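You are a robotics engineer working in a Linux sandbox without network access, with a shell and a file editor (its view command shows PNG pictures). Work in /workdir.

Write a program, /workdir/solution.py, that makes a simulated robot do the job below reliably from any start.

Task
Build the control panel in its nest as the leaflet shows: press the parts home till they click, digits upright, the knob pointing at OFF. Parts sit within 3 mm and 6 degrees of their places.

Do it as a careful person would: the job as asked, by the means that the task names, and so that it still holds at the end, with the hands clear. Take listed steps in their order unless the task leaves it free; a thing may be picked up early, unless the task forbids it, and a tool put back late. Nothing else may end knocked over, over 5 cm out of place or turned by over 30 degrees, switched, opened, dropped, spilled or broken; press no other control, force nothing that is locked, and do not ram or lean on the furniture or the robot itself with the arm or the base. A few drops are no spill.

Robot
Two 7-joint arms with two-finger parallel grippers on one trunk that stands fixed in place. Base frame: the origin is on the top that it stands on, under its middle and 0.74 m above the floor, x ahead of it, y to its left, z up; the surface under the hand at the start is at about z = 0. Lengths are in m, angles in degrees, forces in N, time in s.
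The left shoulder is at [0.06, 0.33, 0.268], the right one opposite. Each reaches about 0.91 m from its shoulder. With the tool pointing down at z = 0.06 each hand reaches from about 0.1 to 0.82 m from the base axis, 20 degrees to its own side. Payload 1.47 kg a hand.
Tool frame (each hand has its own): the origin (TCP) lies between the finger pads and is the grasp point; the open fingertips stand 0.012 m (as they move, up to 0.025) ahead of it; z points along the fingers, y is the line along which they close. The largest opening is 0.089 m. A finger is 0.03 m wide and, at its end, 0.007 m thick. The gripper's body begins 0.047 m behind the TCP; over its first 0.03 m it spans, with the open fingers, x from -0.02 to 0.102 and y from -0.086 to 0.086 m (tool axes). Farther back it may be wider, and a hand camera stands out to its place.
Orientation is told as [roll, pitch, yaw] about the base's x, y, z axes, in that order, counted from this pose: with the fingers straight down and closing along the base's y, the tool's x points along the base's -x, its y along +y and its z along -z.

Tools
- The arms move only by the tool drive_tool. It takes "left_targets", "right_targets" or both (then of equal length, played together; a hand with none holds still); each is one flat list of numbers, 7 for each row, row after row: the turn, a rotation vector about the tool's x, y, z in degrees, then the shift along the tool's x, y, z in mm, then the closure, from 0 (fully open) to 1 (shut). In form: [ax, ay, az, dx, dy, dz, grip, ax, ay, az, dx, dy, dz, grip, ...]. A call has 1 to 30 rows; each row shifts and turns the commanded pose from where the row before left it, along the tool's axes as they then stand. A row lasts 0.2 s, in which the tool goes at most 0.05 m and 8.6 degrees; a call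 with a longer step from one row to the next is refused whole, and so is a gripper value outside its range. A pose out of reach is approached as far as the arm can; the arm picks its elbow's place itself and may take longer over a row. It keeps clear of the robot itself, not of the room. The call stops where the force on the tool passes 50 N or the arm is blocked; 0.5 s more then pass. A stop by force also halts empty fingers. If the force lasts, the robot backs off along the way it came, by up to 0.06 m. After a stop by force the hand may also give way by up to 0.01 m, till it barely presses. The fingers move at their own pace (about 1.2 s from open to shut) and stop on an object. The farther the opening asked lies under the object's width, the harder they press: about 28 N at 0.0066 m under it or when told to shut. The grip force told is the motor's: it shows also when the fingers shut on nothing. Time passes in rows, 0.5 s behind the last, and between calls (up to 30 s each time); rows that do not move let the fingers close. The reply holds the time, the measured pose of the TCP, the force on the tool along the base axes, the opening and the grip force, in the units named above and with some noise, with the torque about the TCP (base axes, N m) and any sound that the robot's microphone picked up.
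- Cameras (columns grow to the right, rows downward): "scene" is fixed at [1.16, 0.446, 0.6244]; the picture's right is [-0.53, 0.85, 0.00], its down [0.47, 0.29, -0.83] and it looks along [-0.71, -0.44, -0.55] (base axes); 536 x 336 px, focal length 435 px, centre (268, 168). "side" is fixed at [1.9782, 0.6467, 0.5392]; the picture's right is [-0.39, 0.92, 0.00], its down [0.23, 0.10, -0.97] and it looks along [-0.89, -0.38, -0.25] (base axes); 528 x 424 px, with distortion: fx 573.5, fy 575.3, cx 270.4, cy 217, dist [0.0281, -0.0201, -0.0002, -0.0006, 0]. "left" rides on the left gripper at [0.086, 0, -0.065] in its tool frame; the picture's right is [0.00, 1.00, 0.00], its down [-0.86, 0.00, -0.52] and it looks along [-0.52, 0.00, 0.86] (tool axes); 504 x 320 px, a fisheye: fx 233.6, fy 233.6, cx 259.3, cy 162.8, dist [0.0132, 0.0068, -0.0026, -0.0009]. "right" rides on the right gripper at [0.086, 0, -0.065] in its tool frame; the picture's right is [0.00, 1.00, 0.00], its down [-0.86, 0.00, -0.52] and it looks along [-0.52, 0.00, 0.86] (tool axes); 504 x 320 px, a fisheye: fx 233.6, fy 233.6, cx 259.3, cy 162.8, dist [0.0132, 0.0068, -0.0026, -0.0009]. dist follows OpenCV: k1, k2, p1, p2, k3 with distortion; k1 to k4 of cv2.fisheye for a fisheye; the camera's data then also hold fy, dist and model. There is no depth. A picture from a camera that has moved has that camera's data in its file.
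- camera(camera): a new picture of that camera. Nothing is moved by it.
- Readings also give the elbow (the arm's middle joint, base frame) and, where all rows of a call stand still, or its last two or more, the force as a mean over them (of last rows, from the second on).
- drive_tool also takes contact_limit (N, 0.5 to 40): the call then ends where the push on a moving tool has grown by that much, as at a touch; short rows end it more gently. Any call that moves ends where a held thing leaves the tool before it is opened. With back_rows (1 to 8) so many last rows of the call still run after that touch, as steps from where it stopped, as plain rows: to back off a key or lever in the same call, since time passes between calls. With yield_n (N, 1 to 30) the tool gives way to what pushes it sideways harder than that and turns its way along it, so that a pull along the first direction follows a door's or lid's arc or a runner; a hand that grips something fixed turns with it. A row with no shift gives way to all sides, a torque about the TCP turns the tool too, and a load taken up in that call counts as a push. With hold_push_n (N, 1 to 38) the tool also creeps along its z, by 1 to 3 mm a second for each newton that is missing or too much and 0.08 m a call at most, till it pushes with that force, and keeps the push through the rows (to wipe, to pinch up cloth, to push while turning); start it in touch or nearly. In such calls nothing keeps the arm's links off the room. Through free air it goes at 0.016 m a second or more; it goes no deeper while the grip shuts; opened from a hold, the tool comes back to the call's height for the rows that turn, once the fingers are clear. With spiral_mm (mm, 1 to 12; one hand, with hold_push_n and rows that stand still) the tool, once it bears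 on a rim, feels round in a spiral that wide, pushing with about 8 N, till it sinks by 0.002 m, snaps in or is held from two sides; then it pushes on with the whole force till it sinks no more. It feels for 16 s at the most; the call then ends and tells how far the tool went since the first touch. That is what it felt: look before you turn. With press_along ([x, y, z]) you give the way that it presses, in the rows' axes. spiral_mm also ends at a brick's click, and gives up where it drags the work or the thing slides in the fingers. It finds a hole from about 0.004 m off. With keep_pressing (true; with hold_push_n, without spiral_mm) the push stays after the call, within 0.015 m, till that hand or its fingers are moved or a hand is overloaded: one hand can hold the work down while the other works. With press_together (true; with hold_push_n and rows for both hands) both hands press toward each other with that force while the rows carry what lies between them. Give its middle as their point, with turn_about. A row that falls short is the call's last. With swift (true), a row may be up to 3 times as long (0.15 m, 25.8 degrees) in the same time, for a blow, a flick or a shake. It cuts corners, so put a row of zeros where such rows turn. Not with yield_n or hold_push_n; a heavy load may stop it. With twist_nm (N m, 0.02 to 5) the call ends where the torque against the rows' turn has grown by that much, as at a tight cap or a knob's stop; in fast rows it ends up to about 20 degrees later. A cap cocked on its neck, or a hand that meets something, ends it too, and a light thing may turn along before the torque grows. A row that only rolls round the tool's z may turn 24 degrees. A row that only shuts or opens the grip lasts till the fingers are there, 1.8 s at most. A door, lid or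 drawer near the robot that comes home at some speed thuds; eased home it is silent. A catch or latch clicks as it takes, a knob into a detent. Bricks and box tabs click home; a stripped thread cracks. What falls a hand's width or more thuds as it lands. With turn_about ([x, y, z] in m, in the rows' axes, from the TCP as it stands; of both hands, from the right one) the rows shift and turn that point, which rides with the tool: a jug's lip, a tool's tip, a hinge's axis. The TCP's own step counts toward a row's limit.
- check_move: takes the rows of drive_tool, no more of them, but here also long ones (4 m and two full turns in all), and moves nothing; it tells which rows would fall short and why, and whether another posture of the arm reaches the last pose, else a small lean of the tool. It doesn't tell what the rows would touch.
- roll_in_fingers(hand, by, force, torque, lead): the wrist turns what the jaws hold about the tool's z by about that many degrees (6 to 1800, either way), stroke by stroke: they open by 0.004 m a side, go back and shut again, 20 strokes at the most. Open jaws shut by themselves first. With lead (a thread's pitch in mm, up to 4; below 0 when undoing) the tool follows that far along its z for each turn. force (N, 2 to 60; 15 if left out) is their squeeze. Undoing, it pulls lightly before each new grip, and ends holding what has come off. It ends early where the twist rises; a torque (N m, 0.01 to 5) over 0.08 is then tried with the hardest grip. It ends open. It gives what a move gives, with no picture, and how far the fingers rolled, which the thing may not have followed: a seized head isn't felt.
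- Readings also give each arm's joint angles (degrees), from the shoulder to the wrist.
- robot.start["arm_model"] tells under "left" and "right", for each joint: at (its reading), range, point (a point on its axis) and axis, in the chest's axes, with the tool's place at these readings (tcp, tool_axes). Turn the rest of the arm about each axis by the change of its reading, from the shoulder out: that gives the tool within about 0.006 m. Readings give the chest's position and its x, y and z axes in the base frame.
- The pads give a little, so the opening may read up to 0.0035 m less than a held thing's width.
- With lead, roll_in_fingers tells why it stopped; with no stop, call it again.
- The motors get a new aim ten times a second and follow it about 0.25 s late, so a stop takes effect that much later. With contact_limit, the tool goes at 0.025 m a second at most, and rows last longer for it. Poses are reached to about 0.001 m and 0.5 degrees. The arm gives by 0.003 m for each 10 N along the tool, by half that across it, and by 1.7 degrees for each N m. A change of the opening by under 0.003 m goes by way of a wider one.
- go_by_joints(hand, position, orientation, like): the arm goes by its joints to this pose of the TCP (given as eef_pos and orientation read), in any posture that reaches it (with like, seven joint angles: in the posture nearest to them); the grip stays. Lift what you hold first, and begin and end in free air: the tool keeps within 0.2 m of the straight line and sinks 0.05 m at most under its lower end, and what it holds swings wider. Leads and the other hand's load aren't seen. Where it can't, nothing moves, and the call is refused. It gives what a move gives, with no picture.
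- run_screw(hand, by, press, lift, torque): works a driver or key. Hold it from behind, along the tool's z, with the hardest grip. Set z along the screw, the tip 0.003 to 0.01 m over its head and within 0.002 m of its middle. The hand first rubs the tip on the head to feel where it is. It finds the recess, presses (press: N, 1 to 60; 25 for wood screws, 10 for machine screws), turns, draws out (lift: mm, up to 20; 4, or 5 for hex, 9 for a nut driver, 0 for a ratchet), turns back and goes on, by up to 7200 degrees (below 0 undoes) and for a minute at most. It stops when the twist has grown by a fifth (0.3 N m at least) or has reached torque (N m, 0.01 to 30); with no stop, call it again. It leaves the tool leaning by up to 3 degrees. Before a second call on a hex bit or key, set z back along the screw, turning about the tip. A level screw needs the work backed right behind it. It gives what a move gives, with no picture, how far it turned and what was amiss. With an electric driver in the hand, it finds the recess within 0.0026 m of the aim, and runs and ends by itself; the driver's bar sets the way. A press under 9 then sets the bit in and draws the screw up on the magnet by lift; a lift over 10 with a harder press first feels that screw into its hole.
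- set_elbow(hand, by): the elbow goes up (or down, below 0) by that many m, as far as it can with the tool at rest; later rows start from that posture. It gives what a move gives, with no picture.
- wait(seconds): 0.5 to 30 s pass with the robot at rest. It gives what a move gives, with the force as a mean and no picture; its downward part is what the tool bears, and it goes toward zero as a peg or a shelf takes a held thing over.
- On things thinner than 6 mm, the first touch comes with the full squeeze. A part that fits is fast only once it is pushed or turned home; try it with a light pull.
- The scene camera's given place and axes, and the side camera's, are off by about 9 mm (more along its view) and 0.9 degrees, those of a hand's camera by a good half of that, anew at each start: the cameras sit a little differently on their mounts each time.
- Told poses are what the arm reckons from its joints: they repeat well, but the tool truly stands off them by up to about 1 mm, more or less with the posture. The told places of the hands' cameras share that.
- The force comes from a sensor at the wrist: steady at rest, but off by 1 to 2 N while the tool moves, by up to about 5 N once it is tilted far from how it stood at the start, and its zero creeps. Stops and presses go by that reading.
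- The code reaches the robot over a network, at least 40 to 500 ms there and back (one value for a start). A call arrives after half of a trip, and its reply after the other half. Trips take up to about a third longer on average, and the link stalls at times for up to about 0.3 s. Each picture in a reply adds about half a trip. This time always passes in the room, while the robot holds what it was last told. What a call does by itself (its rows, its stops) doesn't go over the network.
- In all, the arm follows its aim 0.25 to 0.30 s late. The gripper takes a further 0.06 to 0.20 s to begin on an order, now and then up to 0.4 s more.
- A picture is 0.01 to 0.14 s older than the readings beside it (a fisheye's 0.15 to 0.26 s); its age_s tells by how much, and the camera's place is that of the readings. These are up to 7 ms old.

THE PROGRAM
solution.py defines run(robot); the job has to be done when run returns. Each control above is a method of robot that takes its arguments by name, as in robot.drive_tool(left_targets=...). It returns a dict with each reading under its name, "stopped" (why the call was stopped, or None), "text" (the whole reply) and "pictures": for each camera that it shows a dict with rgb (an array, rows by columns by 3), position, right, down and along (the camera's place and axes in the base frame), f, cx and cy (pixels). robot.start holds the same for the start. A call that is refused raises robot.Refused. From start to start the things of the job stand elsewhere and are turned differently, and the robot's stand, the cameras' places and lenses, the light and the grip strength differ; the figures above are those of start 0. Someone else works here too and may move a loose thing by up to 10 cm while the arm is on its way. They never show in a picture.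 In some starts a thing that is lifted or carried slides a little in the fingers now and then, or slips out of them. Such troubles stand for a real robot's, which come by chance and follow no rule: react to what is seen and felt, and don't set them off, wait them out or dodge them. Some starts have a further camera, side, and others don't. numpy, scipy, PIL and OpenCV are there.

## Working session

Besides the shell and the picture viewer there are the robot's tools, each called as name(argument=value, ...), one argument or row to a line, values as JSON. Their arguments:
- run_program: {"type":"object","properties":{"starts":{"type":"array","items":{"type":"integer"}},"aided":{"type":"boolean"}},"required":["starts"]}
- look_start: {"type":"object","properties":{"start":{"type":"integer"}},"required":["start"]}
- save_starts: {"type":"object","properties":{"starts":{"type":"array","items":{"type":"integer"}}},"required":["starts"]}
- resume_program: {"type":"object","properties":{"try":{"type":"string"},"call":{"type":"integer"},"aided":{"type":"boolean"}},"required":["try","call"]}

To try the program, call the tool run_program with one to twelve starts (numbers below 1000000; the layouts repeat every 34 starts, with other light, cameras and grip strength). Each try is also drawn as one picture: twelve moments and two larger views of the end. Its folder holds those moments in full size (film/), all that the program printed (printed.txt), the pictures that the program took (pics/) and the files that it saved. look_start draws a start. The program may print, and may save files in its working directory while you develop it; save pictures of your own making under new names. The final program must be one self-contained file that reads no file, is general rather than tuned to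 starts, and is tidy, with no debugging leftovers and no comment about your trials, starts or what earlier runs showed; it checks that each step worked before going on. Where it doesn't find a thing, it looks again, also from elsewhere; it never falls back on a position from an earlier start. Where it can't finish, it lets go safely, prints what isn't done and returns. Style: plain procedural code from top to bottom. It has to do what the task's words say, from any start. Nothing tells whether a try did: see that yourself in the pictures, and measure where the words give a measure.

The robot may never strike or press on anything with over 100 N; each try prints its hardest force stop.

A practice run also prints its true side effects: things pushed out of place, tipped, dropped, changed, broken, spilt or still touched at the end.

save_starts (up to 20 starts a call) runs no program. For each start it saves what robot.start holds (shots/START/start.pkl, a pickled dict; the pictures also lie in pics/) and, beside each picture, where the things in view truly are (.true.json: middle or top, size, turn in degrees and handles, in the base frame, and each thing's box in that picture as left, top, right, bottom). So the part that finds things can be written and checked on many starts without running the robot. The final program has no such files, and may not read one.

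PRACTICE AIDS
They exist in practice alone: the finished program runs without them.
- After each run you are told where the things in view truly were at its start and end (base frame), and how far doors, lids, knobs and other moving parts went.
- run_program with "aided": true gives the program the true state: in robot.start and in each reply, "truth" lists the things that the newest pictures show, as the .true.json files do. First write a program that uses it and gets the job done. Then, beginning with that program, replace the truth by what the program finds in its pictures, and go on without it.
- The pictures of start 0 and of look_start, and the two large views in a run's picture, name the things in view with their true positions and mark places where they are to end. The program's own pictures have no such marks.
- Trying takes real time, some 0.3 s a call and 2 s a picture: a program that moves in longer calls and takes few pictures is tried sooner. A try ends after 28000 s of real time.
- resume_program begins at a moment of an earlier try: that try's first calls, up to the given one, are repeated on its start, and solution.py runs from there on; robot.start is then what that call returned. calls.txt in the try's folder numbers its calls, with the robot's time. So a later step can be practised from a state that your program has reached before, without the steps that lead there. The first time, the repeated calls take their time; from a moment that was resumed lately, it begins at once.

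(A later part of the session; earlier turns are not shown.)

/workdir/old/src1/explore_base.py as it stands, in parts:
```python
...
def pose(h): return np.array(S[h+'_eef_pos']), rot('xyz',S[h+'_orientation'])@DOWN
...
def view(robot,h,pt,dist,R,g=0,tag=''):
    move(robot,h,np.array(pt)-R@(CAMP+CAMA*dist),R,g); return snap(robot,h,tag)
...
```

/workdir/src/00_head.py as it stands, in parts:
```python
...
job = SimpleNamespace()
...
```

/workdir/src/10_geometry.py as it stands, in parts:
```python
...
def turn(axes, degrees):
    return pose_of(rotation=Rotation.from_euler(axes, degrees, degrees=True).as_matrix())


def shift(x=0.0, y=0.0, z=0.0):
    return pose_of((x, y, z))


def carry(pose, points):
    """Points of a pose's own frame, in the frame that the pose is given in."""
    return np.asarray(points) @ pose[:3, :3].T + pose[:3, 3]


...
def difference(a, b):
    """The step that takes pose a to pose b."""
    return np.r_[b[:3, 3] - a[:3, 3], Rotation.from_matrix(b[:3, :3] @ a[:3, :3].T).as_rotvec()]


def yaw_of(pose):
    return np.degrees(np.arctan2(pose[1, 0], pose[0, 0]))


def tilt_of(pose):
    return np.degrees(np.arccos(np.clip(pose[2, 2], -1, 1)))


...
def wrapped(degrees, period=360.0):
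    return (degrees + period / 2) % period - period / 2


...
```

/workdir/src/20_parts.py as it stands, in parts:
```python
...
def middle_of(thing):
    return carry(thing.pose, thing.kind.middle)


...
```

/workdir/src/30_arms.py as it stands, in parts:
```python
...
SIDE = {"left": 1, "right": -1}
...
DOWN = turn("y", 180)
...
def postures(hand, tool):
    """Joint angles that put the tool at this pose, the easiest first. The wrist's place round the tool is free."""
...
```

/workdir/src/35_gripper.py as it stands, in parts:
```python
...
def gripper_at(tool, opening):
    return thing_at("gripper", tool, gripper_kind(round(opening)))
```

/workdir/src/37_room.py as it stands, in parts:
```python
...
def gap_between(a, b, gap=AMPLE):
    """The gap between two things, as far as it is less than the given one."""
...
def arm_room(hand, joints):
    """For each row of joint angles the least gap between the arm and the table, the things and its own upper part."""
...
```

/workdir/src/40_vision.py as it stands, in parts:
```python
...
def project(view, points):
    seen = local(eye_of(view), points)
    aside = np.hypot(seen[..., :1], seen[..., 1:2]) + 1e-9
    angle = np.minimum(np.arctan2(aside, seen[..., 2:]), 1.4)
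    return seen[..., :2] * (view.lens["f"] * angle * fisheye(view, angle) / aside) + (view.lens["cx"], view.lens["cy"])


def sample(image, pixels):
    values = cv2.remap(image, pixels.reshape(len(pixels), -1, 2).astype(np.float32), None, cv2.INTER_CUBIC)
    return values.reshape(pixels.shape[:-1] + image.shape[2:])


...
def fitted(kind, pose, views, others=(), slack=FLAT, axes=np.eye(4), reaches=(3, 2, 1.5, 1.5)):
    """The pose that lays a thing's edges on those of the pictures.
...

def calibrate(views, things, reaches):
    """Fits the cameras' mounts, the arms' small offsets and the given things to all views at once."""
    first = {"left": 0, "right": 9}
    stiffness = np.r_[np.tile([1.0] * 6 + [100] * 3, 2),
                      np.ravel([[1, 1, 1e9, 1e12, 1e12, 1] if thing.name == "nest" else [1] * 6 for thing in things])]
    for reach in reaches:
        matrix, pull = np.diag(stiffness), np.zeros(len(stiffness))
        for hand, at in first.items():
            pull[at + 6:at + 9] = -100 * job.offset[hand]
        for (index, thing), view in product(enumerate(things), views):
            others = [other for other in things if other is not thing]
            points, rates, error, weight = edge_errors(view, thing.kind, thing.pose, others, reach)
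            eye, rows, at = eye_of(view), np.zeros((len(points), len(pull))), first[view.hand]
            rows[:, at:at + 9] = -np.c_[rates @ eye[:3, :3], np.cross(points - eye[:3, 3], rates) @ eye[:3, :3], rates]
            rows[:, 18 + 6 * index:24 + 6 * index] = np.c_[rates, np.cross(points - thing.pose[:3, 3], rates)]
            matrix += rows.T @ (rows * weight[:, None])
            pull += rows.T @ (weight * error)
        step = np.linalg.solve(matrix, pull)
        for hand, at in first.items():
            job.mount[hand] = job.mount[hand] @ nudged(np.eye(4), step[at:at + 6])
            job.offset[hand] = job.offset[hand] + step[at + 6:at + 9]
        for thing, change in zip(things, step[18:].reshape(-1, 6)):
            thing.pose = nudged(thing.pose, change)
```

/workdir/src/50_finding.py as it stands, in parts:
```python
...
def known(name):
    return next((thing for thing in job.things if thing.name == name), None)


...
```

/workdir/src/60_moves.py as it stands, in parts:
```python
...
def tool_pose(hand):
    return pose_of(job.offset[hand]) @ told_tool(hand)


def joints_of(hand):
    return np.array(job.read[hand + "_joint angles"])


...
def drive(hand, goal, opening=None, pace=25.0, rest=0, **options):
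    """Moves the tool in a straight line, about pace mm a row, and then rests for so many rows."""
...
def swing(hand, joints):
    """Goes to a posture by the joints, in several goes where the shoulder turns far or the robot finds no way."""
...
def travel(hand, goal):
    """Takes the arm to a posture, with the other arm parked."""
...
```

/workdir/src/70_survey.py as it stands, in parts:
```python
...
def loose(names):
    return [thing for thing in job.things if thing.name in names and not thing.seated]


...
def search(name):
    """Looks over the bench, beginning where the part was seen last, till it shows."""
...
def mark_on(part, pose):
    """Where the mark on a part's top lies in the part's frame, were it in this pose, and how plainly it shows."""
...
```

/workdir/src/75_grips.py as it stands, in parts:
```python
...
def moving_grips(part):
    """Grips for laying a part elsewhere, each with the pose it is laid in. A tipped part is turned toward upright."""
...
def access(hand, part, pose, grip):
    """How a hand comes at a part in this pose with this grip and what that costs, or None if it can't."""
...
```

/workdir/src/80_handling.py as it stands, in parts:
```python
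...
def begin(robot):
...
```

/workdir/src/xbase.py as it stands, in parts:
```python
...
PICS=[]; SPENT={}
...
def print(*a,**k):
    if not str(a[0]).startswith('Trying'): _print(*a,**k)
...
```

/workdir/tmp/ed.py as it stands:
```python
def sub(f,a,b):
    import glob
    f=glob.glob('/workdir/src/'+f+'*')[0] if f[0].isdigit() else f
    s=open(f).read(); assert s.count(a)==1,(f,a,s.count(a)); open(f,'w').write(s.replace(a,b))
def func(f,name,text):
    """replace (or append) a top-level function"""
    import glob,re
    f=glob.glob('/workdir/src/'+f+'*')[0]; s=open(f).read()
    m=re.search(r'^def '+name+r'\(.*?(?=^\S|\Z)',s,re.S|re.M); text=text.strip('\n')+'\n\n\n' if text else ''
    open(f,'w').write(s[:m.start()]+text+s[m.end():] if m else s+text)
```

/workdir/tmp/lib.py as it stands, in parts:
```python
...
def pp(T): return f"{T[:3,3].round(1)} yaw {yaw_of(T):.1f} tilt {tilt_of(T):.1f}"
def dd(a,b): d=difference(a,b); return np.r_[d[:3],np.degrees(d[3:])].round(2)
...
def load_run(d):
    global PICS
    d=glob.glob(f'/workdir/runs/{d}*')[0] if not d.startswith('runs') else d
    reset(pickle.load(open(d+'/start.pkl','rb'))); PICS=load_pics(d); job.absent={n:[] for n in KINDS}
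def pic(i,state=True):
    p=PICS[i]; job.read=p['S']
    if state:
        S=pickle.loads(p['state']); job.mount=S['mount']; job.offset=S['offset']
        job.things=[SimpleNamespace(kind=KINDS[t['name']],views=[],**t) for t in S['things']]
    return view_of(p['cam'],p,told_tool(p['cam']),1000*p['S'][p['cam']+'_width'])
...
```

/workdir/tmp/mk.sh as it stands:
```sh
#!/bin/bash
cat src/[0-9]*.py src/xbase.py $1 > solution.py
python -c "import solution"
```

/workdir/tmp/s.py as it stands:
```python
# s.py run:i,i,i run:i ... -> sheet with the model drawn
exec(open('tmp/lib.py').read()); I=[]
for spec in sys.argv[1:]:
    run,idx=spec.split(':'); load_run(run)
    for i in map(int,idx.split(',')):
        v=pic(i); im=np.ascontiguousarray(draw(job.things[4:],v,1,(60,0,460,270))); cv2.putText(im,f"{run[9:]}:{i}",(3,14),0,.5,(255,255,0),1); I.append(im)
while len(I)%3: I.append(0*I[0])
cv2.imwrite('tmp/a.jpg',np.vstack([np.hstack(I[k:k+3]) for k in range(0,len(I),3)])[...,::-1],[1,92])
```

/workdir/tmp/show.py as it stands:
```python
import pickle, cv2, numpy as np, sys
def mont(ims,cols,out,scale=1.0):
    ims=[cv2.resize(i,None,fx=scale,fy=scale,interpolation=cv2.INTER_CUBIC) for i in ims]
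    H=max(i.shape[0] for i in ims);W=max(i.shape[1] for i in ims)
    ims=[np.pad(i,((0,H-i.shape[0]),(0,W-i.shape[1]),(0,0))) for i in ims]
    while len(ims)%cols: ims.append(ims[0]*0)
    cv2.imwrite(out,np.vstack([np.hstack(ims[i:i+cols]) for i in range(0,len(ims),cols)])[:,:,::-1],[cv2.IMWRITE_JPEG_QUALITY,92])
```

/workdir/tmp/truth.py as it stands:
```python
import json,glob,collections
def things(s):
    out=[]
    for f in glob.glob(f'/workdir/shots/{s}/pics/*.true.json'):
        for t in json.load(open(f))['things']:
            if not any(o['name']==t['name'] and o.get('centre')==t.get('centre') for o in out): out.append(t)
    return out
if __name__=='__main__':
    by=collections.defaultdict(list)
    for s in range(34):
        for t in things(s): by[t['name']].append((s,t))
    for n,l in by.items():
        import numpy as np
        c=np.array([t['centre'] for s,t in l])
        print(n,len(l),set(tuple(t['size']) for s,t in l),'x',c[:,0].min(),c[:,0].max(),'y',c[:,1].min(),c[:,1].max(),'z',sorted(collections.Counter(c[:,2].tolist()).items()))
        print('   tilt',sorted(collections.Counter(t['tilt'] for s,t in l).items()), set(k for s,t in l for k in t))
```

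View /workdir/tmp/a.jpg

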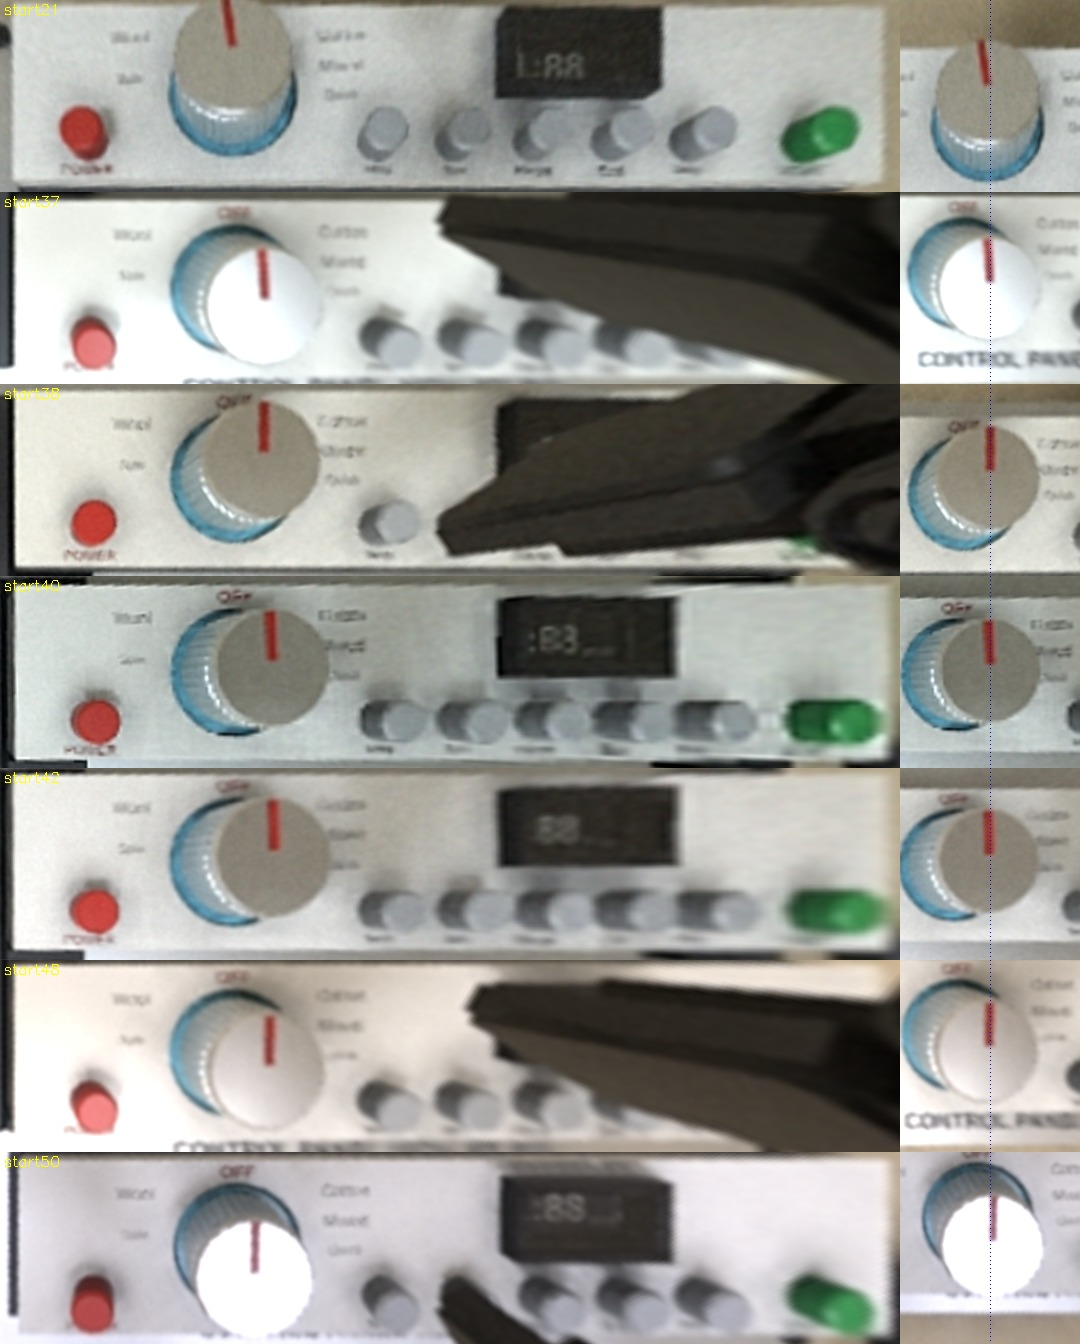

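```bash
cd /workdir && tail -n 8 runs/026_start21/log.txt | cut -c1-200; cat > tmp/k.py <<'E'
exec(open('tmp/lib.py').read()); R=[]
for d in sorted(glob.glob('runs/'+sys.argv[1])):
    if not os.path.exists(d+'/pics.pkl') or not os.path.exists(d+'/start.pkl'): continue
    load_run(d); n=len(PICS); v=pic(n-1)
    if not known('window') or not known('window').seated: continue
    r=[];o=[]
    for i,j in ((n-5,n-3),(n-4,n-3),(n-3,n-3),(n-2,None),(n-1,n-1)):
        if j: pic(j); k=known('knob'); v=pic(i,False)
        else: pic(n-1); k=known('knob'); v=pic(i,False); k.pose=tool_pose(v.hand)@k.in_hand
        k.views=[v]; p=fitted(k.kind,k.pose,[v],(),(5,5,.001,.001,.001,.001))
        m=mark_on(k,p)[0]; o.append((np.degrees(np.arctan2(-m[0],m[1])).round(1),dd(k.pose,p)[:2].round(1),dd(p,fitted(k.kind,p,[v]))[5]))
        x,y=np.meshgrid(np.arange(-25,25,1/4),np.arange(25,-25,-1/4))
        im=np.uint8(np.clip(sample(v.rgb,project(v,carry(k.pose,np.dstack([x,y,0*x+20])))),0,255)); im[::4,100]=(0,0,255); cv2.circle(im,(100,100),70,(0,255,0),1); r.append(im)
    print(d[5:],' '.join(f'{a} {b} {c}|' for a,b,c in o),round(wrapped(yaw_of(k.pose)-yaw_of(known('fascia').pose)),1))
    R.append(np.hstack(r))
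cv2.imwrite('tmp/a.jpg',np.vstack(R[-7:])[...,::-1],[1,92])
E
python tmp/k.py '02[3-6]*'
```

```text
661/124  base [0.5 -1. -0.1] touch [0.1 -0.5 0.3] [-0.2, -0.3, 0.9] heard: snap
665/125  seated [0.2 -0.3 -0. ] [0.69] heard: snap | true [-1.5 0.4 0.2] tilt 0/0 yaw 0
673/127 KNOB [58.6 -84.9 -0. ] yaw -90.6 tilt 0.0 0.78 1.98 1191 
680/128  hover [-0.6 -1.2 -0. 0. 0. 0.5] [0.59] 
685/128  grip [-0.3 -0.3 -0. -0.3 -0.3 -0.1] -0.5
690/129  in hand [0.5 0.4 0.1 0. -0.1 2.2] [0.4] 
694/129  base [0.6 0.5 -0.1] touch [0. -0.5 -1. ] [-0.1, -0.3, 0.6] heard: snap
698/130  seated [0.1 0.4 -1.2] [0.44] heard: snap 
023_start13 0.4 [0.  0.1] -0.56| 0.5 [-0.  0.] -0.41| -6.2 [ 0. -1.] -4.73| -3.0 [-0.  -0.1] -1.35| -3.2 [0.4 0.3] -2.48| -0.1
023_start28 1.3 [ 0.1 -0.1] 1.9| -0.7 [-0.3  0.3] 0.34| -1.3 [-0.3  0.5] 0.18| -6.2 [ 0.2 -0.1] -1.37| -3.0 [0.6 0.2] -1.78| 0.2
024_start1 0.2 [-0.2  0.2] -0.96| -1.4 [-0.1  0.2] -2.01| -3.7 [-0.2 -0.6] -2.53| -2.5 [-0. -0.] -0.82| 0.2 [ 0.1 -0. ] 0.95| 0.1
024_start11 1.9 [-0.1  0. ] 0.81| 0.8 [0.5 0.1] 0.33| 1.8 [-0.3  0.2] 2.09| 2.5 [0.1 0. ] 0.05| 0.6 [ 0.1 -0.2] 0.36| 0.2
024_start18 -1.5 [-0.1  0.2] 0.15| -1.3 [0.2 0.3] 1.95| 5.2 [0.1 0.5] 4.93| 10.2 [0. 0.] 1.16| 10.8 [-0.5  0.3] -2.32| 0.1
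024_start9 0.8 [-0.1  0.1] -2.38| 1.6 [-0.2 -0. ] -0.26| -1.3 [-0.2 -0.3] -3.74| -1.7 [ 0. -0.] -0.06| -8.9 [-0.5  0.2] -5.59| 0.4
025_start0 -3.5 [ 0.2 -0.1] -3.57| 1.9 [0.2 0.2] 1.14| -3.5 [-0.2 -0.3] -4.25| -2.0 [ 0. -0.] -0.7| -1.7 [-0.1 -0.6] -1.26| -0.3
025_start39 -2.6 [ 0.2 -0. ] -0.55| -2.2 [0.3 0.1] -1.97| 8.6 [-0.   0.7] 6.55| 13.4 [0. 0.] -1.95| 10.6 [-0.5  0.3] -1.76| -0.0
026_start21 1.5 [ 0.2 -0.2] 3.87| 1.7 [ 0.1 -0.2] 3.86| -1.3 [-0.6 -1.2] 3.38| 5.3 [0.3 0.1] 6.09| 7.4 [0.1 0.3] -0.05| 0.1
026_start37 0.6 [-0.1  0. ] 2.44| -2.8 [ 0.2 -0.2] -1.89| -2.1 [ 0.4 -1. ] -0.88| -1.0 [-0.2 -0.1] 0.37| -0.9 [-0.3 -0.3] 4.27| -0.3
026_start38 2.3 [ 0.8 -0.3] 0.75| 3.0 [-0.   0.1] 1.43| -2.4 [0.5 0.3] -3.38| -4.2 [ 0. -0.] -2.13| -5.4 [ 0.6 -0. ] -4.29| 0.1
026_start40 -2.0 [0.1 0.2] -2.39| 0.1 [ 0.5 -0.2] 1.69| -3.7 [-0.2 -0.7] -2.23| -5.5 [-0.  -0.1] -2.16| -4.1 [0.3 0.1] -2.38| 0.2
026_start42 1.1 [0.1 0.1] 4.53| 1.8 [-0.1  0.6] 2.7| 1.2 [0.9 0.3] 1.7| -3.2 [0.3 0. ] -2.28| -4.3 [ 0.7 -0.3] -4.16| -0.4
026_start48 -2.1 [ 0.6 -0.7] -3.63| -1.3 [ 0.3 -0.3] -3.5| -0.0 [ 0.  -0.3] 3.22| -1.5 [ 0. -0.] 0.1| -3.4 [ 0.3 -0.2] -5.28| -0.1
026_start50 -2.2 [ 0.  -0.4] -4.21| 2.0 [-0.2  0. ] -0.21| -3.5 [-0.2  0.2] -4.75| -1.3 [0. 0.] -0.59| -0.6 [-0.5 -0.8] 0.7| -0.2
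```

View /workdir/tmp/a.jpg

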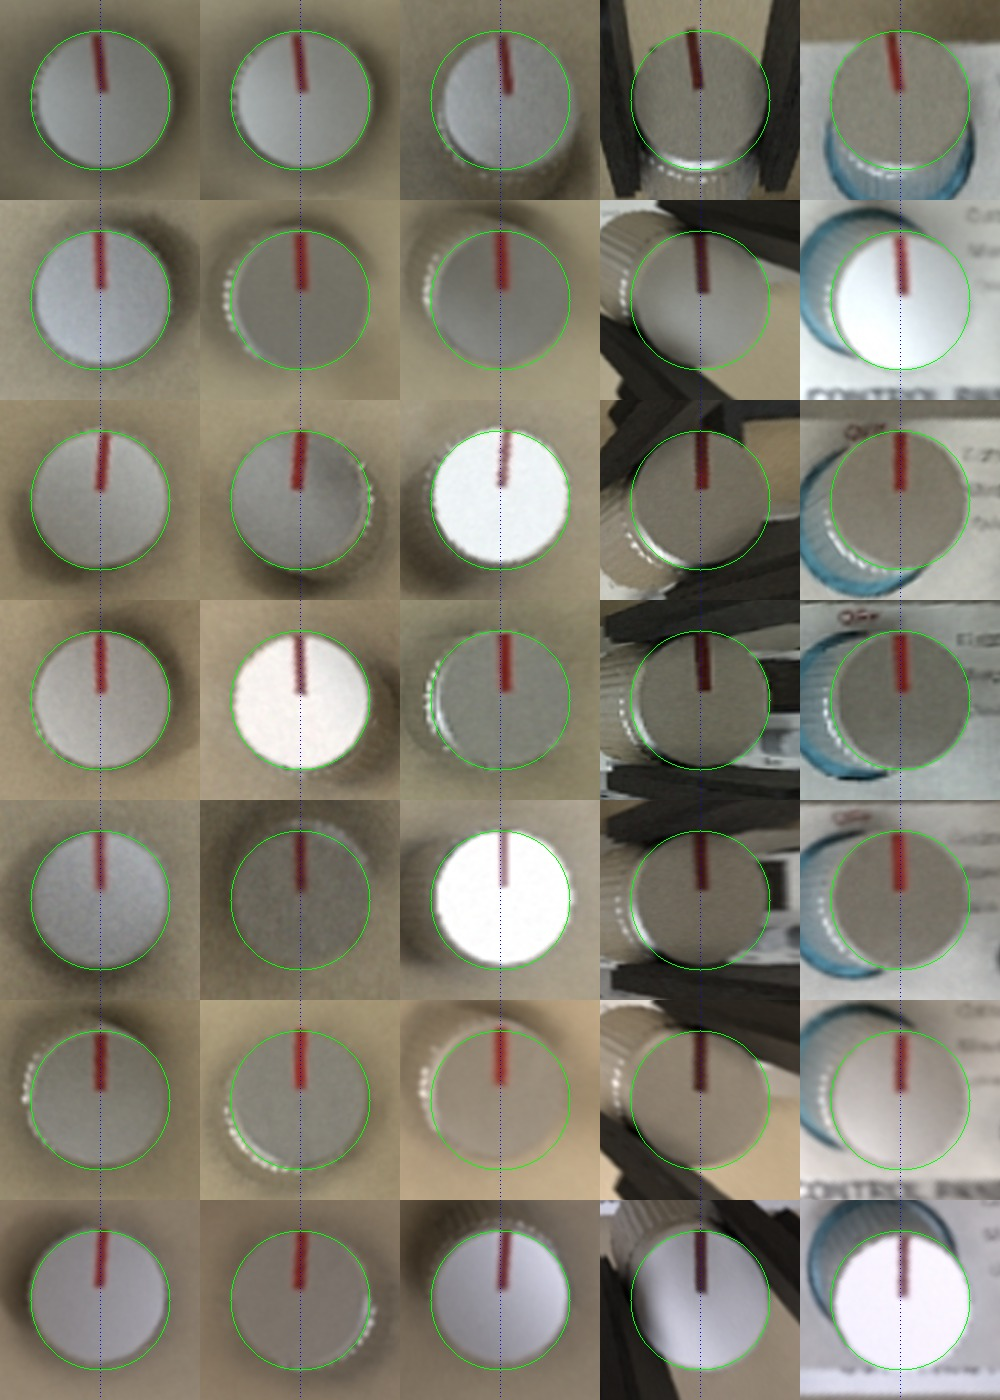

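```bash
cd /workdir && cp -r src old/src_c6 && cat > tmp/e.py <<'E'
from ed import *
sub('40','''def calibrate(''','''def along_stroke(pose, view):
    """A pose of the knob, turned so that its y axis runs along the stroke that the view shows on its top."""
    strips = np.array(list(product(np.arange(-2, 2.1, 0.1), np.arange(5.5, 16, 0.5), [20]))).reshape(41, -1, 3)

    def contrast(tried):
        return sum(sign * sample(view.tones, project(view, carry(tried, strips + (x, 0, 0))))[..., 0].sum(1)
                   for x, sign in ((-2.2, 1), (-0.5, -1), (0.5, -1), (2.2, 1))).max()
    return max((pose @ turn("z", yaw) for yaw in np.arange(-25, 25.1, 0.5)), key=contrast)


def calibrate(''')
sub('tmp/k.py',"m=mark_on(k,p)[0]; o.append((np.degrees(np.arctan2(-m[0],m[1])).round(1),dd(k.pose,p)[:2].round(1),dd(p,fitted(k.kind,p,[v]))[5]))","o.append(dd(k.pose,along_stroke(k.pose,v))[5])")
sub('tmp/k.py',"' '.join(f'{a} {b} {c}|' for a,b,c in o)","np.round(o,1)")
E
PYTHONPATH=tmp python tmp/e.py && time python tmp/k.py '02[3-6]*'
```

```text
023_start13 [-1.5 -2.  -2.   3.   2.5] -0.1
023_start28 [1.5 1.  3.  2.5 3.5] 0.2
024_start1 [-1.5 -2.  -2.   2.   2. ] 0.1
024_start11 [ 0.   0.  -0.5 -2.  -3. ] 0.2
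024_start18 [5.5 5.5 5.  7.  5.5] 0.1
024_start9 [-2.  -3.5 -3.  -1.5 -2. ] 0.4
025_start0 [-3.5 -3.  -1.5  2.   1.5] -0.3
025_start39 [3.  3.5 3.  5.5 5.5] -0.0
026_start21 [4.5 4.5 4.5 9.  7. ] 0.1
026_start37 [2.5 2.5 2.  4.  4. ] -0.3
026_start38 [-5.  -4.5 -5.   2.  -0.5] 0.1
026_start40 [2.5 2.5 1.  4.5 2.5] 0.2
026_start42 [1.  0.5 0.  1.5 3. ] -0.4
026_start48 [-1.  -1.   0.  -0.5 -2. ] -0.1
026_start50 [-4. -4. -3.  1. -1.] -0.2
real	0m22.220s
user	0m18.484s
sys	0m1.198s
```

```bash
cd /workdir && cat > tmp/c.py <<'E'
exec(open('tmp/lib.py').read())
load_run('026_start26'); pic(146); p=loose(['green button'])[0]; col=job.things[1]
print([(t.name,middle_of(t).round()) for t in job.things[4:] if not t.seated])
R=[]
for h in SIDE:
    for g in moving_grips(p):
        if g.cost>12: continue
        T=p.pose@g.tool; gap=gap_between(gripper_at(T,g.width+6),col,60)
        if gap>8: R.append((gap,h,g))
print(len(R)); seen=set()
for gap,h,g in sorted(R,key=lambda r:-r[0]):
    T=p.pose@g.tool; key=(h,round(tilt_of(T)),T[2,0]>0)
    if key in seen: continue
    a=access(h,p,p.pose,g)
    if a: seen.add(key); print(h,round(gap,1),pp(T),T[:3,2],round(g.cost,1),round(a.cost,1),a.joints.round(),arm_room(h,postures(h,T)[:1]))
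E
python tmp/c.py; grep -n "REFUSED\|robot's body" runs/026_start26/trace.txt | cut -c1-330 | head -8
```

```text
[('nest', array([245.,  69.,  11.])), ('tray', array([ 204., -273.,    6.])), ('wall and meter', array([677.,  69., 450.])), ('leaflet', array([631., 109., 130.])), ('red button', array([ 200., -166.,    7.])), ('window', array([  65., -162.,    6.])), ('knob', array([418.,  64.,  10.])), ('rack', array([370., -99.,   8.])), ('rack', array([345., 261.,   8.])), ('green button', array([  92., -259.,    9.]))]
58
right 11.8 [ 100.8 -241.2   26.8] yaw -116.7 tilt 120.0 [-0.39 -0.77 -0.5 ] 11.0 1.5 [143.  25. -76. 149.  16.  89. 160.] [43.46]
right 9.5 [ 100.7 -241.4   30.4] yaw 63.3 tilt 150.0 [-0.22 -0.45 -0.87] 9.5 1.0 [ 64. -36.  -0. 171.   0.  75.   1.] [41.01]
240:400 drive r {} [169.4 377.4  95.1] [-0.1, -30.0, 156.4] w 57.9 F [0.2, 1.4, -0.4] [70 58  5 57 29 65 84] stopped in row 1 (right hand): the arm was blocked (hand on the robot's body); the commanded pose is now the measured one ['stops so far: 1']
247:411 REFUSED go_by_joints it found no way there; nothing moved [72. 58.  1. 55. 32. 67. 83.]
249:413 REFUSED go_by_joints it found no way there; nothing moved [72. 58.  1. 55. 32. 67. 83.]
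251:415 REFUSED go_by_joints it found no way there; nothing moved [72. 58.  1. 55. 32. 67. 83.]
253:417 REFUSED go_by_joints it found no way there; nothing moved [72. 58.  1. 55. 32. 67. 83.]
484:770 REFUSED go_by_joints it found no way there; nothing moved [ 86. -55. -51. 172. -25.  83.  40.]
486:772 REFUSED go_by_joints it found no way there; nothing moved [ 86. -55. -51. 172. -25.  83.  40.]
526:830 REFUSED go_by_joints it found no way there; nothing moved [141.  59. -84. 147.  35. 105. 137.]
```

```bash
cd /workdir && python tmp/s.py 026_start26:144,145,146,149,152,155
```

```text
(no output)
```

View /workdir/tmp/a.jpg

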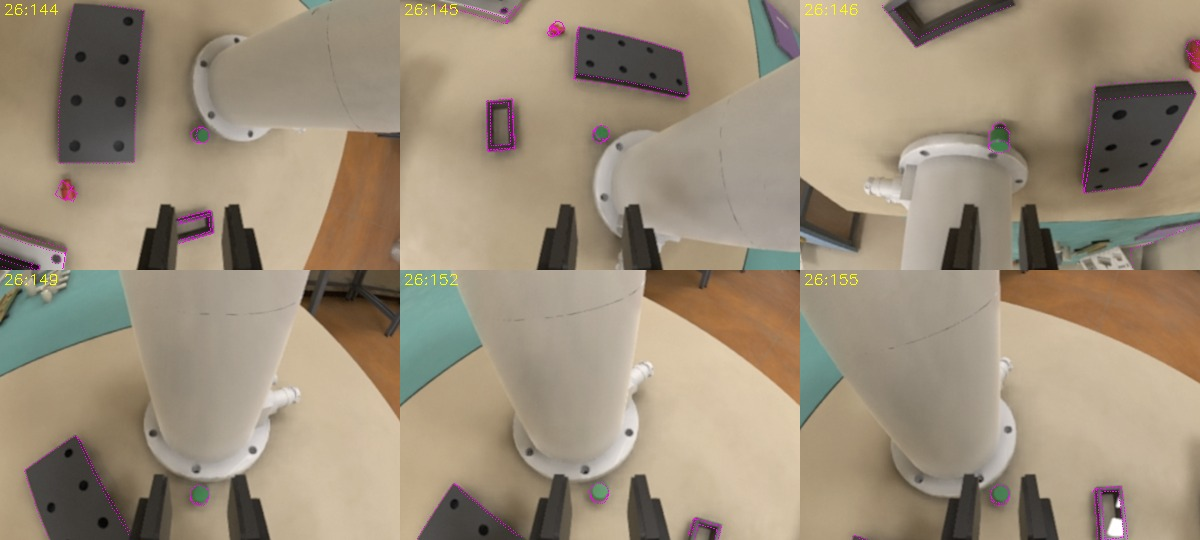

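```bash
cd /workdir && cat >> tmp/c.py <<'E'
n=0
for gap,h,g in sorted(R,key=lambda r:-r[0]):
    if h=='left' and n<12: n+=1; print(round(gap,1),pp(p.pose@g.tool),why(h,p,p.pose,g))
E
python tmp/c.py | tail -12; awk '$1>=812 && $1<=820' runs/026_start26/trace.txt | cut -c1-250; awk '$1>=791 && $1<=798' runs/026_start26/trace.txt | cut -c1-250
```

```text
11.8 [ 100.8 -241.2   26.8] yaw 63.3 tilt 120.0 low 6 high 14 [] [  99.   62.  -39.  116.  -47.  -77. -148.] room [-12. -26. -17.  -6.   8. -29.] hi room [43. 32. 32.]
11.8 [ 100.8 -241.2   26.8] yaw -116.7 tilt 120.0 low 6 high 15 [('arm', np.float64(-20.1))] [ 56.  51.   9. 122. -56. -50.   2.] room [ -8. -17. -17. -26. -29. -12.] hi room [43. 43. 43.]
11.0 [  99.9 -243.    28.5] yaw 63.3 tilt 120.0 low 6 high 14 [] [  99.   62.  -38.  116.  -47.  -77. -148.] room [-10. -24. -16.  -5.  10. -27.] hi room [40. 34. 33.]
11.0 [  99.9 -243.    28.5] yaw -116.7 tilt 120.0 low 6 high 15 [('arm', np.float64(-21.8))] [ 56.  51.  10. 122. -56. -49.   2.] room [ -7. -15. -15. -24. -27. -10.] hi room [40. 40. 40.]
10.7 [  99.  -244.8   31.5] yaw -116.7 tilt 120.0 low 6 high 16 [('arm', np.float64(-24.8))] [ 56.  51.  10. 122. -56. -49.   3.] room [ -4. -12. -12. -20. -24.  -6.] hi room [37. 37. 37.]
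10.7 [  99.  -244.8   31.5] yaw 63.3 tilt 120.0 low 6 high 15 [] [  99.   61.  -38.  115.  -48.  -76. -147.] room [ -6. -21. -14.  -3.  12. -24.] hi room [37. 37. 37.]
10.2 [  99.9 -243.    26.8] yaw 63.3 tilt 120.0 low 6 high 14 [] [ 100.   62.  -38.  115.  -47.  -77. -148.] room [-11. -25. -17.  -5.   9. -28.] hi room [41. 32. 32.]
10.2 [  99.9 -243.    26.8] yaw -116.7 tilt 120.0 low 6 high 15 [('arm', np.float64(-21.2))] [ 56.  51.   9. 122. -56. -50.   2.] room [ -8. -17. -16. -25. -29. -11.] hi room [41. 41. 41.]
10.1 [  99.9 -243.    29.6] yaw 63.3 tilt 135.0 low 6 high 14 [('arm', np.float64(-12.0))] [ 32.  48.  43. 130. -26. -16. 147.] room [34. 34. 34. 34. 34. 34.] hi room [5. 5. 5.]
10.0 [  95.9 -239.5   26.8] yaw 78.3 tilt 120.0 low 6 high 13 [('window', np.float64(0.4))] [ 44.  55.  35. 135. -16. -51. 147.] room [-32.  16. -40. -26. -23.  -4.] hi room [14. 46. 19.]
10.0 [  95.9 -239.5   26.8] yaw -101.7 tilt 120.0 low 6 high 16 [('window', np.float64(-0.8)), ('arm', np.float64(-20.1))] [ 74.  48.   1. 131. -27. -59.  -1.] room [ -0.  -2.  -3.  -8. -14.   1.] hi room [23. 31. 17.]
9.5 [  97.3 -248.    34.3] yaw 63.3 tilt 135.0 low 6 high 13 [('arm', np.float64(-19.3))] [ 33.  48.  44. 129. -26. -16. 148.] room [27. 27. 27. 27. 27. 27.] hi room [-2. -2. -2.]
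812 drive r {} [ 104.1 -224.4   92.6] [-0.5, 60.2, 70.3] w 31.2 F [-3.5, -0.4, -0.6] [152  26 -79 150  15  89 159]  ['stops so far: 1']
815 drive r {} [  99.3 -236.    58.5] [0.6, 59.8, 71.4] w 31.2 F [-3.5, -0.3, -0.5] [145  30 -70 152  20  82 156]  ['stops so far: 1']
816 drive r {} [  98.5 -235.5   57.9] [0.1, 60.2, 70.9] w 31.2 F [-3.5, -0.4, -0.6] [145  30 -69 152  20  83 156]  ['stops so far: 1']
817 drive r {} [  98.5 -235.5   57.9] [0.1, 60.2, 70.9] w 31.2 F [-3.5, -0.4, -0.7] [145  30 -69 152  20  83 156]  ['stops so far: 1']
818 drive r {'contact_limit': 5} [  98.9 -237.    56.6] [-0.7, 59.9, 70.2] w 31.2 F [-3.5, -0.2, -0.4] [145  30 -69 152  20  82 156]  ['stops so far: 1']
819 drive r {} [  98.9 -236.8   56.6] [-0.7, 59.9, 70.3] w 31.2 F [-3.6, -0.3, -0.4] [145  30 -69 152  20  82 156]  ['stops so far: 1']
820 drive r {} [ 106.3 -216.4  118.4] [-0.7, 59.7, 70.3] w 31.2 F [-3.5, -0.4, -0.6] [160  25 -88 148  13  94 160]  ['stops so far: 1']
791 drive r {} [  90.6 -235.3   95.7] [-0.2, -29.9, -86.6] w 21.1 F [-1.7, -0.5, -0.3] [122 -52 -45 172 -30  86  18]  ['stops so far: 1']
794 drive r {} [  90.9 -236.3   92.8] [-0.2, -29.9, -86.6] w 21.1 F [-1.7, -0.6, -0.3] [121 -51 -45 172 -30  85  18]  ['stops so far: 1']
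795 drive r {} [  90.6 -236.5   91.7] [-0.2, -29.9, -86.6] w 21.1 F [-1.8, -0.5, -0.3] [121 -51 -45 172 -30  85  18]  ['stops so far: 1']
796 drive r {} [  90.6 -236.4   91.8] [-0.2, -29.9, -86.6] w 21.1 F [-1.8, -0.5, -0.3] [121 -51 -45 172 -30  85  18]  ['stops so far: 1']
797 drive r {'contact_limit': 5} [  90.6 -236.4   91.8] [-0.2, -29.9, -86.6] w 21.1 F [-1.9, -0.5, -0.3] [121 -51 -45 172 -30  85  18]  ['stops so far: 1']
798 drive r {} [  90.6 -236.4   91.8] [-0.2, -29.9, -86.6] w 21.1 F [-1.8, -0.5, -0.2] [121 -51 -45 172 -30  85  18]  ['stops so far: 1']
```

```bash
cd /workdir && cat > tmp/x1.py <<'E'

def run(robot):
    begin(robot)
    def check(hand,poses):
        poses=[tool_pose(hand)]+poses; rows=[]
        for a,b in zip(poses,poses[1:]):
            s=difference(np.eye(4),inv(a)@b); rows+=np.r_[np.degrees(s[3:]),s[:3],job.closure[hand]].round(4).tolist()
        return robot.check_move(**{hand+'_targets':rows})
    drive('right',tool_pose('right'),22,rest=4)
    for lean,z,d in ((30,31,120),(30,31,104),(30,31,98),(30,31,90),(30,92,90),(45,30,90),(15,30,90),(0,27,90)):
        F=shift(60,-330)@turn('z',66)
        T=lambda d,z:F@shift(d,0,z)@turn('y',lean)@turn('z',180)@DOWN
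        r=check('right',[shift(380,-200,200)@turn('z',-90)@DOWN,T(220,120),T(160,z),T(d,z)])
        print(lean,z,d,pp(T(d,z)),r['text'][:500])
E
tmp/mk.sh tmp/x1.py
```

```text
(no output)
```

run_program(
  starts=[26],
  aided=true,
)

```text
start 26: the program ran to its end; ended at 4 s after 9 calls; force stops 0; side effects: none; picture: runs/027_start26/film.png
truly, at the start (base frame, m): panel housing middle [0.139, 0.071, 0.015], turned 98.0 degrees; circuit board middle [0.379, 0.338, 0.023], turned 95.0 degrees; light ring middle [0.149, 0.387, 0.013], turned -9.0 degrees; relay middle [0.231, 0.362, 0.009], turned -156.0 degrees; relay middle [0.235, 0.278, 0.009], turned 119.0 degrees; display module middle [0.013, 0.156, 0.01], turned -66.0 degrees; buzzer middle [0.166, 0.25, 0.009], turned 37.0 degrees; fascia middle [0.388, -0.088, 0.01], turned 22.0 degrees; red power button middle [0.2, -0.168, 0.007], turned 24.0 degrees; grey option button middle [0.125, -0.186, 0.009], turned -90.0 degrees; grey option button middle [0.217, -0.39, 0.009], turned 176.0 degrees; grey option button middle [0.13, -0.141, 0.009], turned -118.0 degrees; grey option button middle [0.457, -0.215, 0.009], turned 146.0 degrees; grey option button middle [0.048, 0.063, 0.009], turned -144.0 degrees; green start button middle [0.092, -0.258, 0.009], turned -153.0 degrees; display window middle [0.064, -0.162, 0.006], turned -154.0 degrees
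truly, at the end (base frame, m): panel housing middle [0.139, 0.071, 0.015], turned 98.0 degrees; circuit board middle [0.379, 0.338, 0.023], turned 95.0 degrees; light ring middle [0.149, 0.387, 0.013], turned -9.0 degrees; relay middle [0.231, 0.362, 0.009], turned -156.0 degrees; relay middle [0.235, 0.278, 0.009], turned 119.0 degrees; display module middle [0.013, 0.156, 0.01], turned -66.0 degrees; buzzer middle [0.166, 0.25, 0.009], turned 37.0 degrees; fascia middle [0.388, -0.088, 0.01], turned 22.0 degrees; red power button middle [0.2, -0.168, 0.007], turned 24.0 degrees; grey option button middle [0.125, -0.186, 0.009], turned -90.0 degrees; grey option button middle [0.217, -0.39, 0.009], turned 176.0 degrees; grey option button middle [0.13, -0.141, 0.009], turned -118.0 degrees; grey option button middle [0.457, -0.215, 0.009], turned 146.0 degrees; grey option button middle [0.048, 0.063, 0.009], turned -144.0 degrees; green start button middle [0.092, -0.258, 0.009], turned -153.0 degrees; display window middle [0.064, -0.162, 0.006], turned -154.0 degrees
30 31 120 [ 108.8 -220.4   31. ] yaw 66.0 tilt 150.0 every row is in reach
30 31 104 [ 102.3 -235.    31. ] yaw 66.0 tilt 150.0 every row is in reach
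30 31 98 [  99.9 -240.5   31. ] yaw 66.0 tilt 150.0 every row is in reach
30 31 90 [  96.6 -247.8   31. ] yaw 66.0 tilt 150.0 every row is in reach
30 92 90 [  96.6 -247.8   92. ] yaw 66.0 tilt 150.0 right hand would fall short: row 4 (row 4: the arm would meet the robot's body; short by 0.01 m and 0.0 degrees; no clear posture reaches the last pose from here)
45 30 90 [  96.6 -247.8   30. ] yaw 66.0 tilt 135.0 every row is in reach
15 30 90 [  96.6 -247.8   30. ] yaw 66.0 tilt 165.0 right hand would fall short: row 4 (row 4: joint 4 at its end (1 is at the shoulder); short by 0.022 m and 0.0 degrees; no clear posture reaches the last pose from here; it does with the tool turned by [-14.0, -5.0, 3.0] degrees about the base axes)
0 27 90 [  96.6 -247.8   27. ] yaw 66.0 tilt 180.0 right hand would fall short: row 3, 4 (row 3: joint 4 at its end (1 is at the shoulder); short by 0.022 m and 0.0 degrees; no clear posture reaches the last pose from here; it does with the tool turned by [-28.0, -11.0, 0.0] degrees about the base axes)
```

```bash
cd /workdir && cat > tmp/x1.py <<'E'

import re
def run(robot):
    begin(robot)
    def check(hand,poses):
        poses=[tool_pose(hand)]+poses; rows=[]
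        for a,b in zip(poses,poses[1:]):
            s=difference(np.eye(4),inv(a)@b); rows+=np.r_[np.degrees(s[3:]),s[:3],job.closure[hand]].round(4).tolist()
        return robot.check_move(**{hand+'_targets':rows})
    for h in SIDE: swing(h,np.array([15,-10,0,100,0,90,joints_of(h)[6]]))
    for hand,op in (('right',22),('left',22),('left',60)):
      for yaw in (180,0,90):
        F=shift(60,-330)@turn('z',66)
        travel(hand,postures(hand,F@shift(300,0,250)@turn('z',yaw)@DOWN)[0] if len(postures(hand,F@shift(300,0,250)@turn('z',yaw)@DOWN)) else joints_of(hand))
        drive(hand,tool_pose(hand),op,rest=4)
        for lean in (0,15,30,45,60):
            o=[]
            for z in (28,36,50,70,100):
                T=lambda d,z:F@shift(d,0,z)@turn('y',lean)@turn('z',yaw)@DOWN
                t=check(hand,[T(230,z),T(70,z)])['text']; m=re.search(r'short by ([\d.]+)',t)
                o.append((str(round(70+1000*float(m[1])))+('' if 'body' in t else 'j')+('!' if 'row 1' in t else '')) if m else '<70')
            print(hand,op,yaw,lean,' '.join(o))
E
tmp/mk.sh tmp/x1.py
```

```text
(no output)
```

run_program(
  starts=[26],
  aided=true,
)

```text
start 26: the program ran to its end; ended at 103 s after 250 calls; force stops 0; side effects: none; picture: runs/028_start26/film.png
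truly, at the start (base frame, m): panel housing middle [0.139, 0.071, 0.015], turned 98.0 degrees; circuit board middle [0.379, 0.338, 0.023], turned 95.0 degrees; light ring middle [0.149, 0.387, 0.013], turned -9.0 degrees; relay middle [0.231, 0.362, 0.009], turned -156.0 degrees; relay middle [0.235, 0.278, 0.009], turned 119.0 degrees; display module middle [0.013, 0.156, 0.01], turned -66.0 degrees; buzzer middle [0.166, 0.25, 0.009], turned 37.0 degrees; fascia middle [0.388, -0.088, 0.01], turned 22.0 degrees; red power button middle [0.2, -0.168, 0.007], turned 24.0 degrees; grey option button middle [0.125, -0.186, 0.009], turned -90.0 degrees; grey option button middle [0.217, -0.39, 0.009], turned 176.0 degrees; grey option button middle [0.13, -0.141, 0.009], turned -118.0 degrees; grey option button middle [0.457, -0.215, 0.009], turned 146.0 degrees; grey option button middle [0.048, 0.063, 0.009], turned -144.0 degrees; green start button middle [0.092, -0.258, 0.009], turned -153.0 degrees; display window middle [0.064, -0.162, 0.006], turned -154.0 degrees
truly, at the end (base frame, m): panel housing middle [0.139, 0.071, 0.015], turned 98.0 degrees; circuit board middle [0.379, 0.338, 0.023], turned 95.0 degrees; light ring middle [0.149, 0.387, 0.013], turned -9.0 degrees; relay middle [0.231, 0.362, 0.009], turned -156.0 degrees; relay middle [0.235, 0.278, 0.009], turned 119.0 degrees; display module middle [0.013, 0.156, 0.01], turned -66.0 degrees; buzzer middle [0.166, 0.25, 0.009], turned 37.0 degrees; fascia middle [0.388, -0.088, 0.01], turned 22.0 degrees; red power button middle [0.2, -0.168, 0.007], turned 24.0 degrees; grey option button middle [0.125, -0.186, 0.009], turned -90.0 degrees; grey option button middle [0.217, -0.39, 0.009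], turned 176.0 degrees; grey option button middle [0.13, -0.141, 0.009], turned -118.0 degrees; grey option button middle [0.457, -0.215, 0.009], turned 146.0 degrees; grey option button middle [0.048, 0.063, 0.009], turned -144.0 degrees; green start button middle [0.092, -0.258, 0.009], turned -153.0 degrees; display window middle [0.064, -0.162, 0.006], turned -154.0 degrees
right 22 180 0 180j 180j 175j 160j 140j
right 22 180 15 110j 105j 95j 96 106
right 22 180 30 89 94 100 100 100
right 22 180 45 90 99 102 102 100
right 22 180 60 96 104 104 104 98
right 22 0 0 206 210 209 199 180
right 22 0 15 150 150 146 149 146
right 22 0 30 138 135 130 118 130
right 22 0 45 90 98 103 103 130
right 22 0 60 96 104 104 104 110
right 22 90 0 180j 170j 175j 160j 140j
right 22 90 15 138j 139j 112 128j 113
right 22 90 30 104 103 104 104 101
right 22 90 45 102 102 104 104 100
right 22 90 60 101 104 104 104 94
left 22 180 0 164j 164j 164j 164j 165j
left 22 180 15 104j 105j 109j 115j 137j
left 22 180 30 90 94 101 101 105j
left 22 180 45 91 100 104 104 100
left 22 180 60 98 105 105 105 99
left 22 0 0 173 173 173 173 171j
left 22 0 15 146 146 146 144 152j
left 22 0 30 115 115 115 114j 164j
left 22 0 45 91 99 104 104 136j
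left 22 0 60 96 105 105 105 100j
left 22 90 0 164j 164j 164j 171j 179j
left 22 90 15 124 123 114j 130j 135j
left 22 90 30 104 105 105 105 103
left 22 90 45 104 104 105 105 100
left 22 90 60 104 105 105 105 95
left 60 180 0 163j 164j 164j 164j 164j
left 60 180 15 103j 105j 109j 115j 137j
left 60 180 30 88 93 96 96 105j
left 60 180 45 89 97 99 99 92
left 60 180 60 95 99 99 99 91
left 60 0 0 173 173 173 173 171j
left 60 0 15 147 147 147 144 151j
left 60 0 30 115 115 115 114j 164j
left 60 0 45 89 97 99 99 136j
left 60 0 60 95 99 99 99 100j
left 60 90 0 164j 164j 164j 170j 178j
left 60 90 15 130 125 125 129j 135j
left 60 90 30 119 119 119 119 109
left 60 90 45 115 115 115 116 105
left 60 90 60 111 111 111 110 100
```

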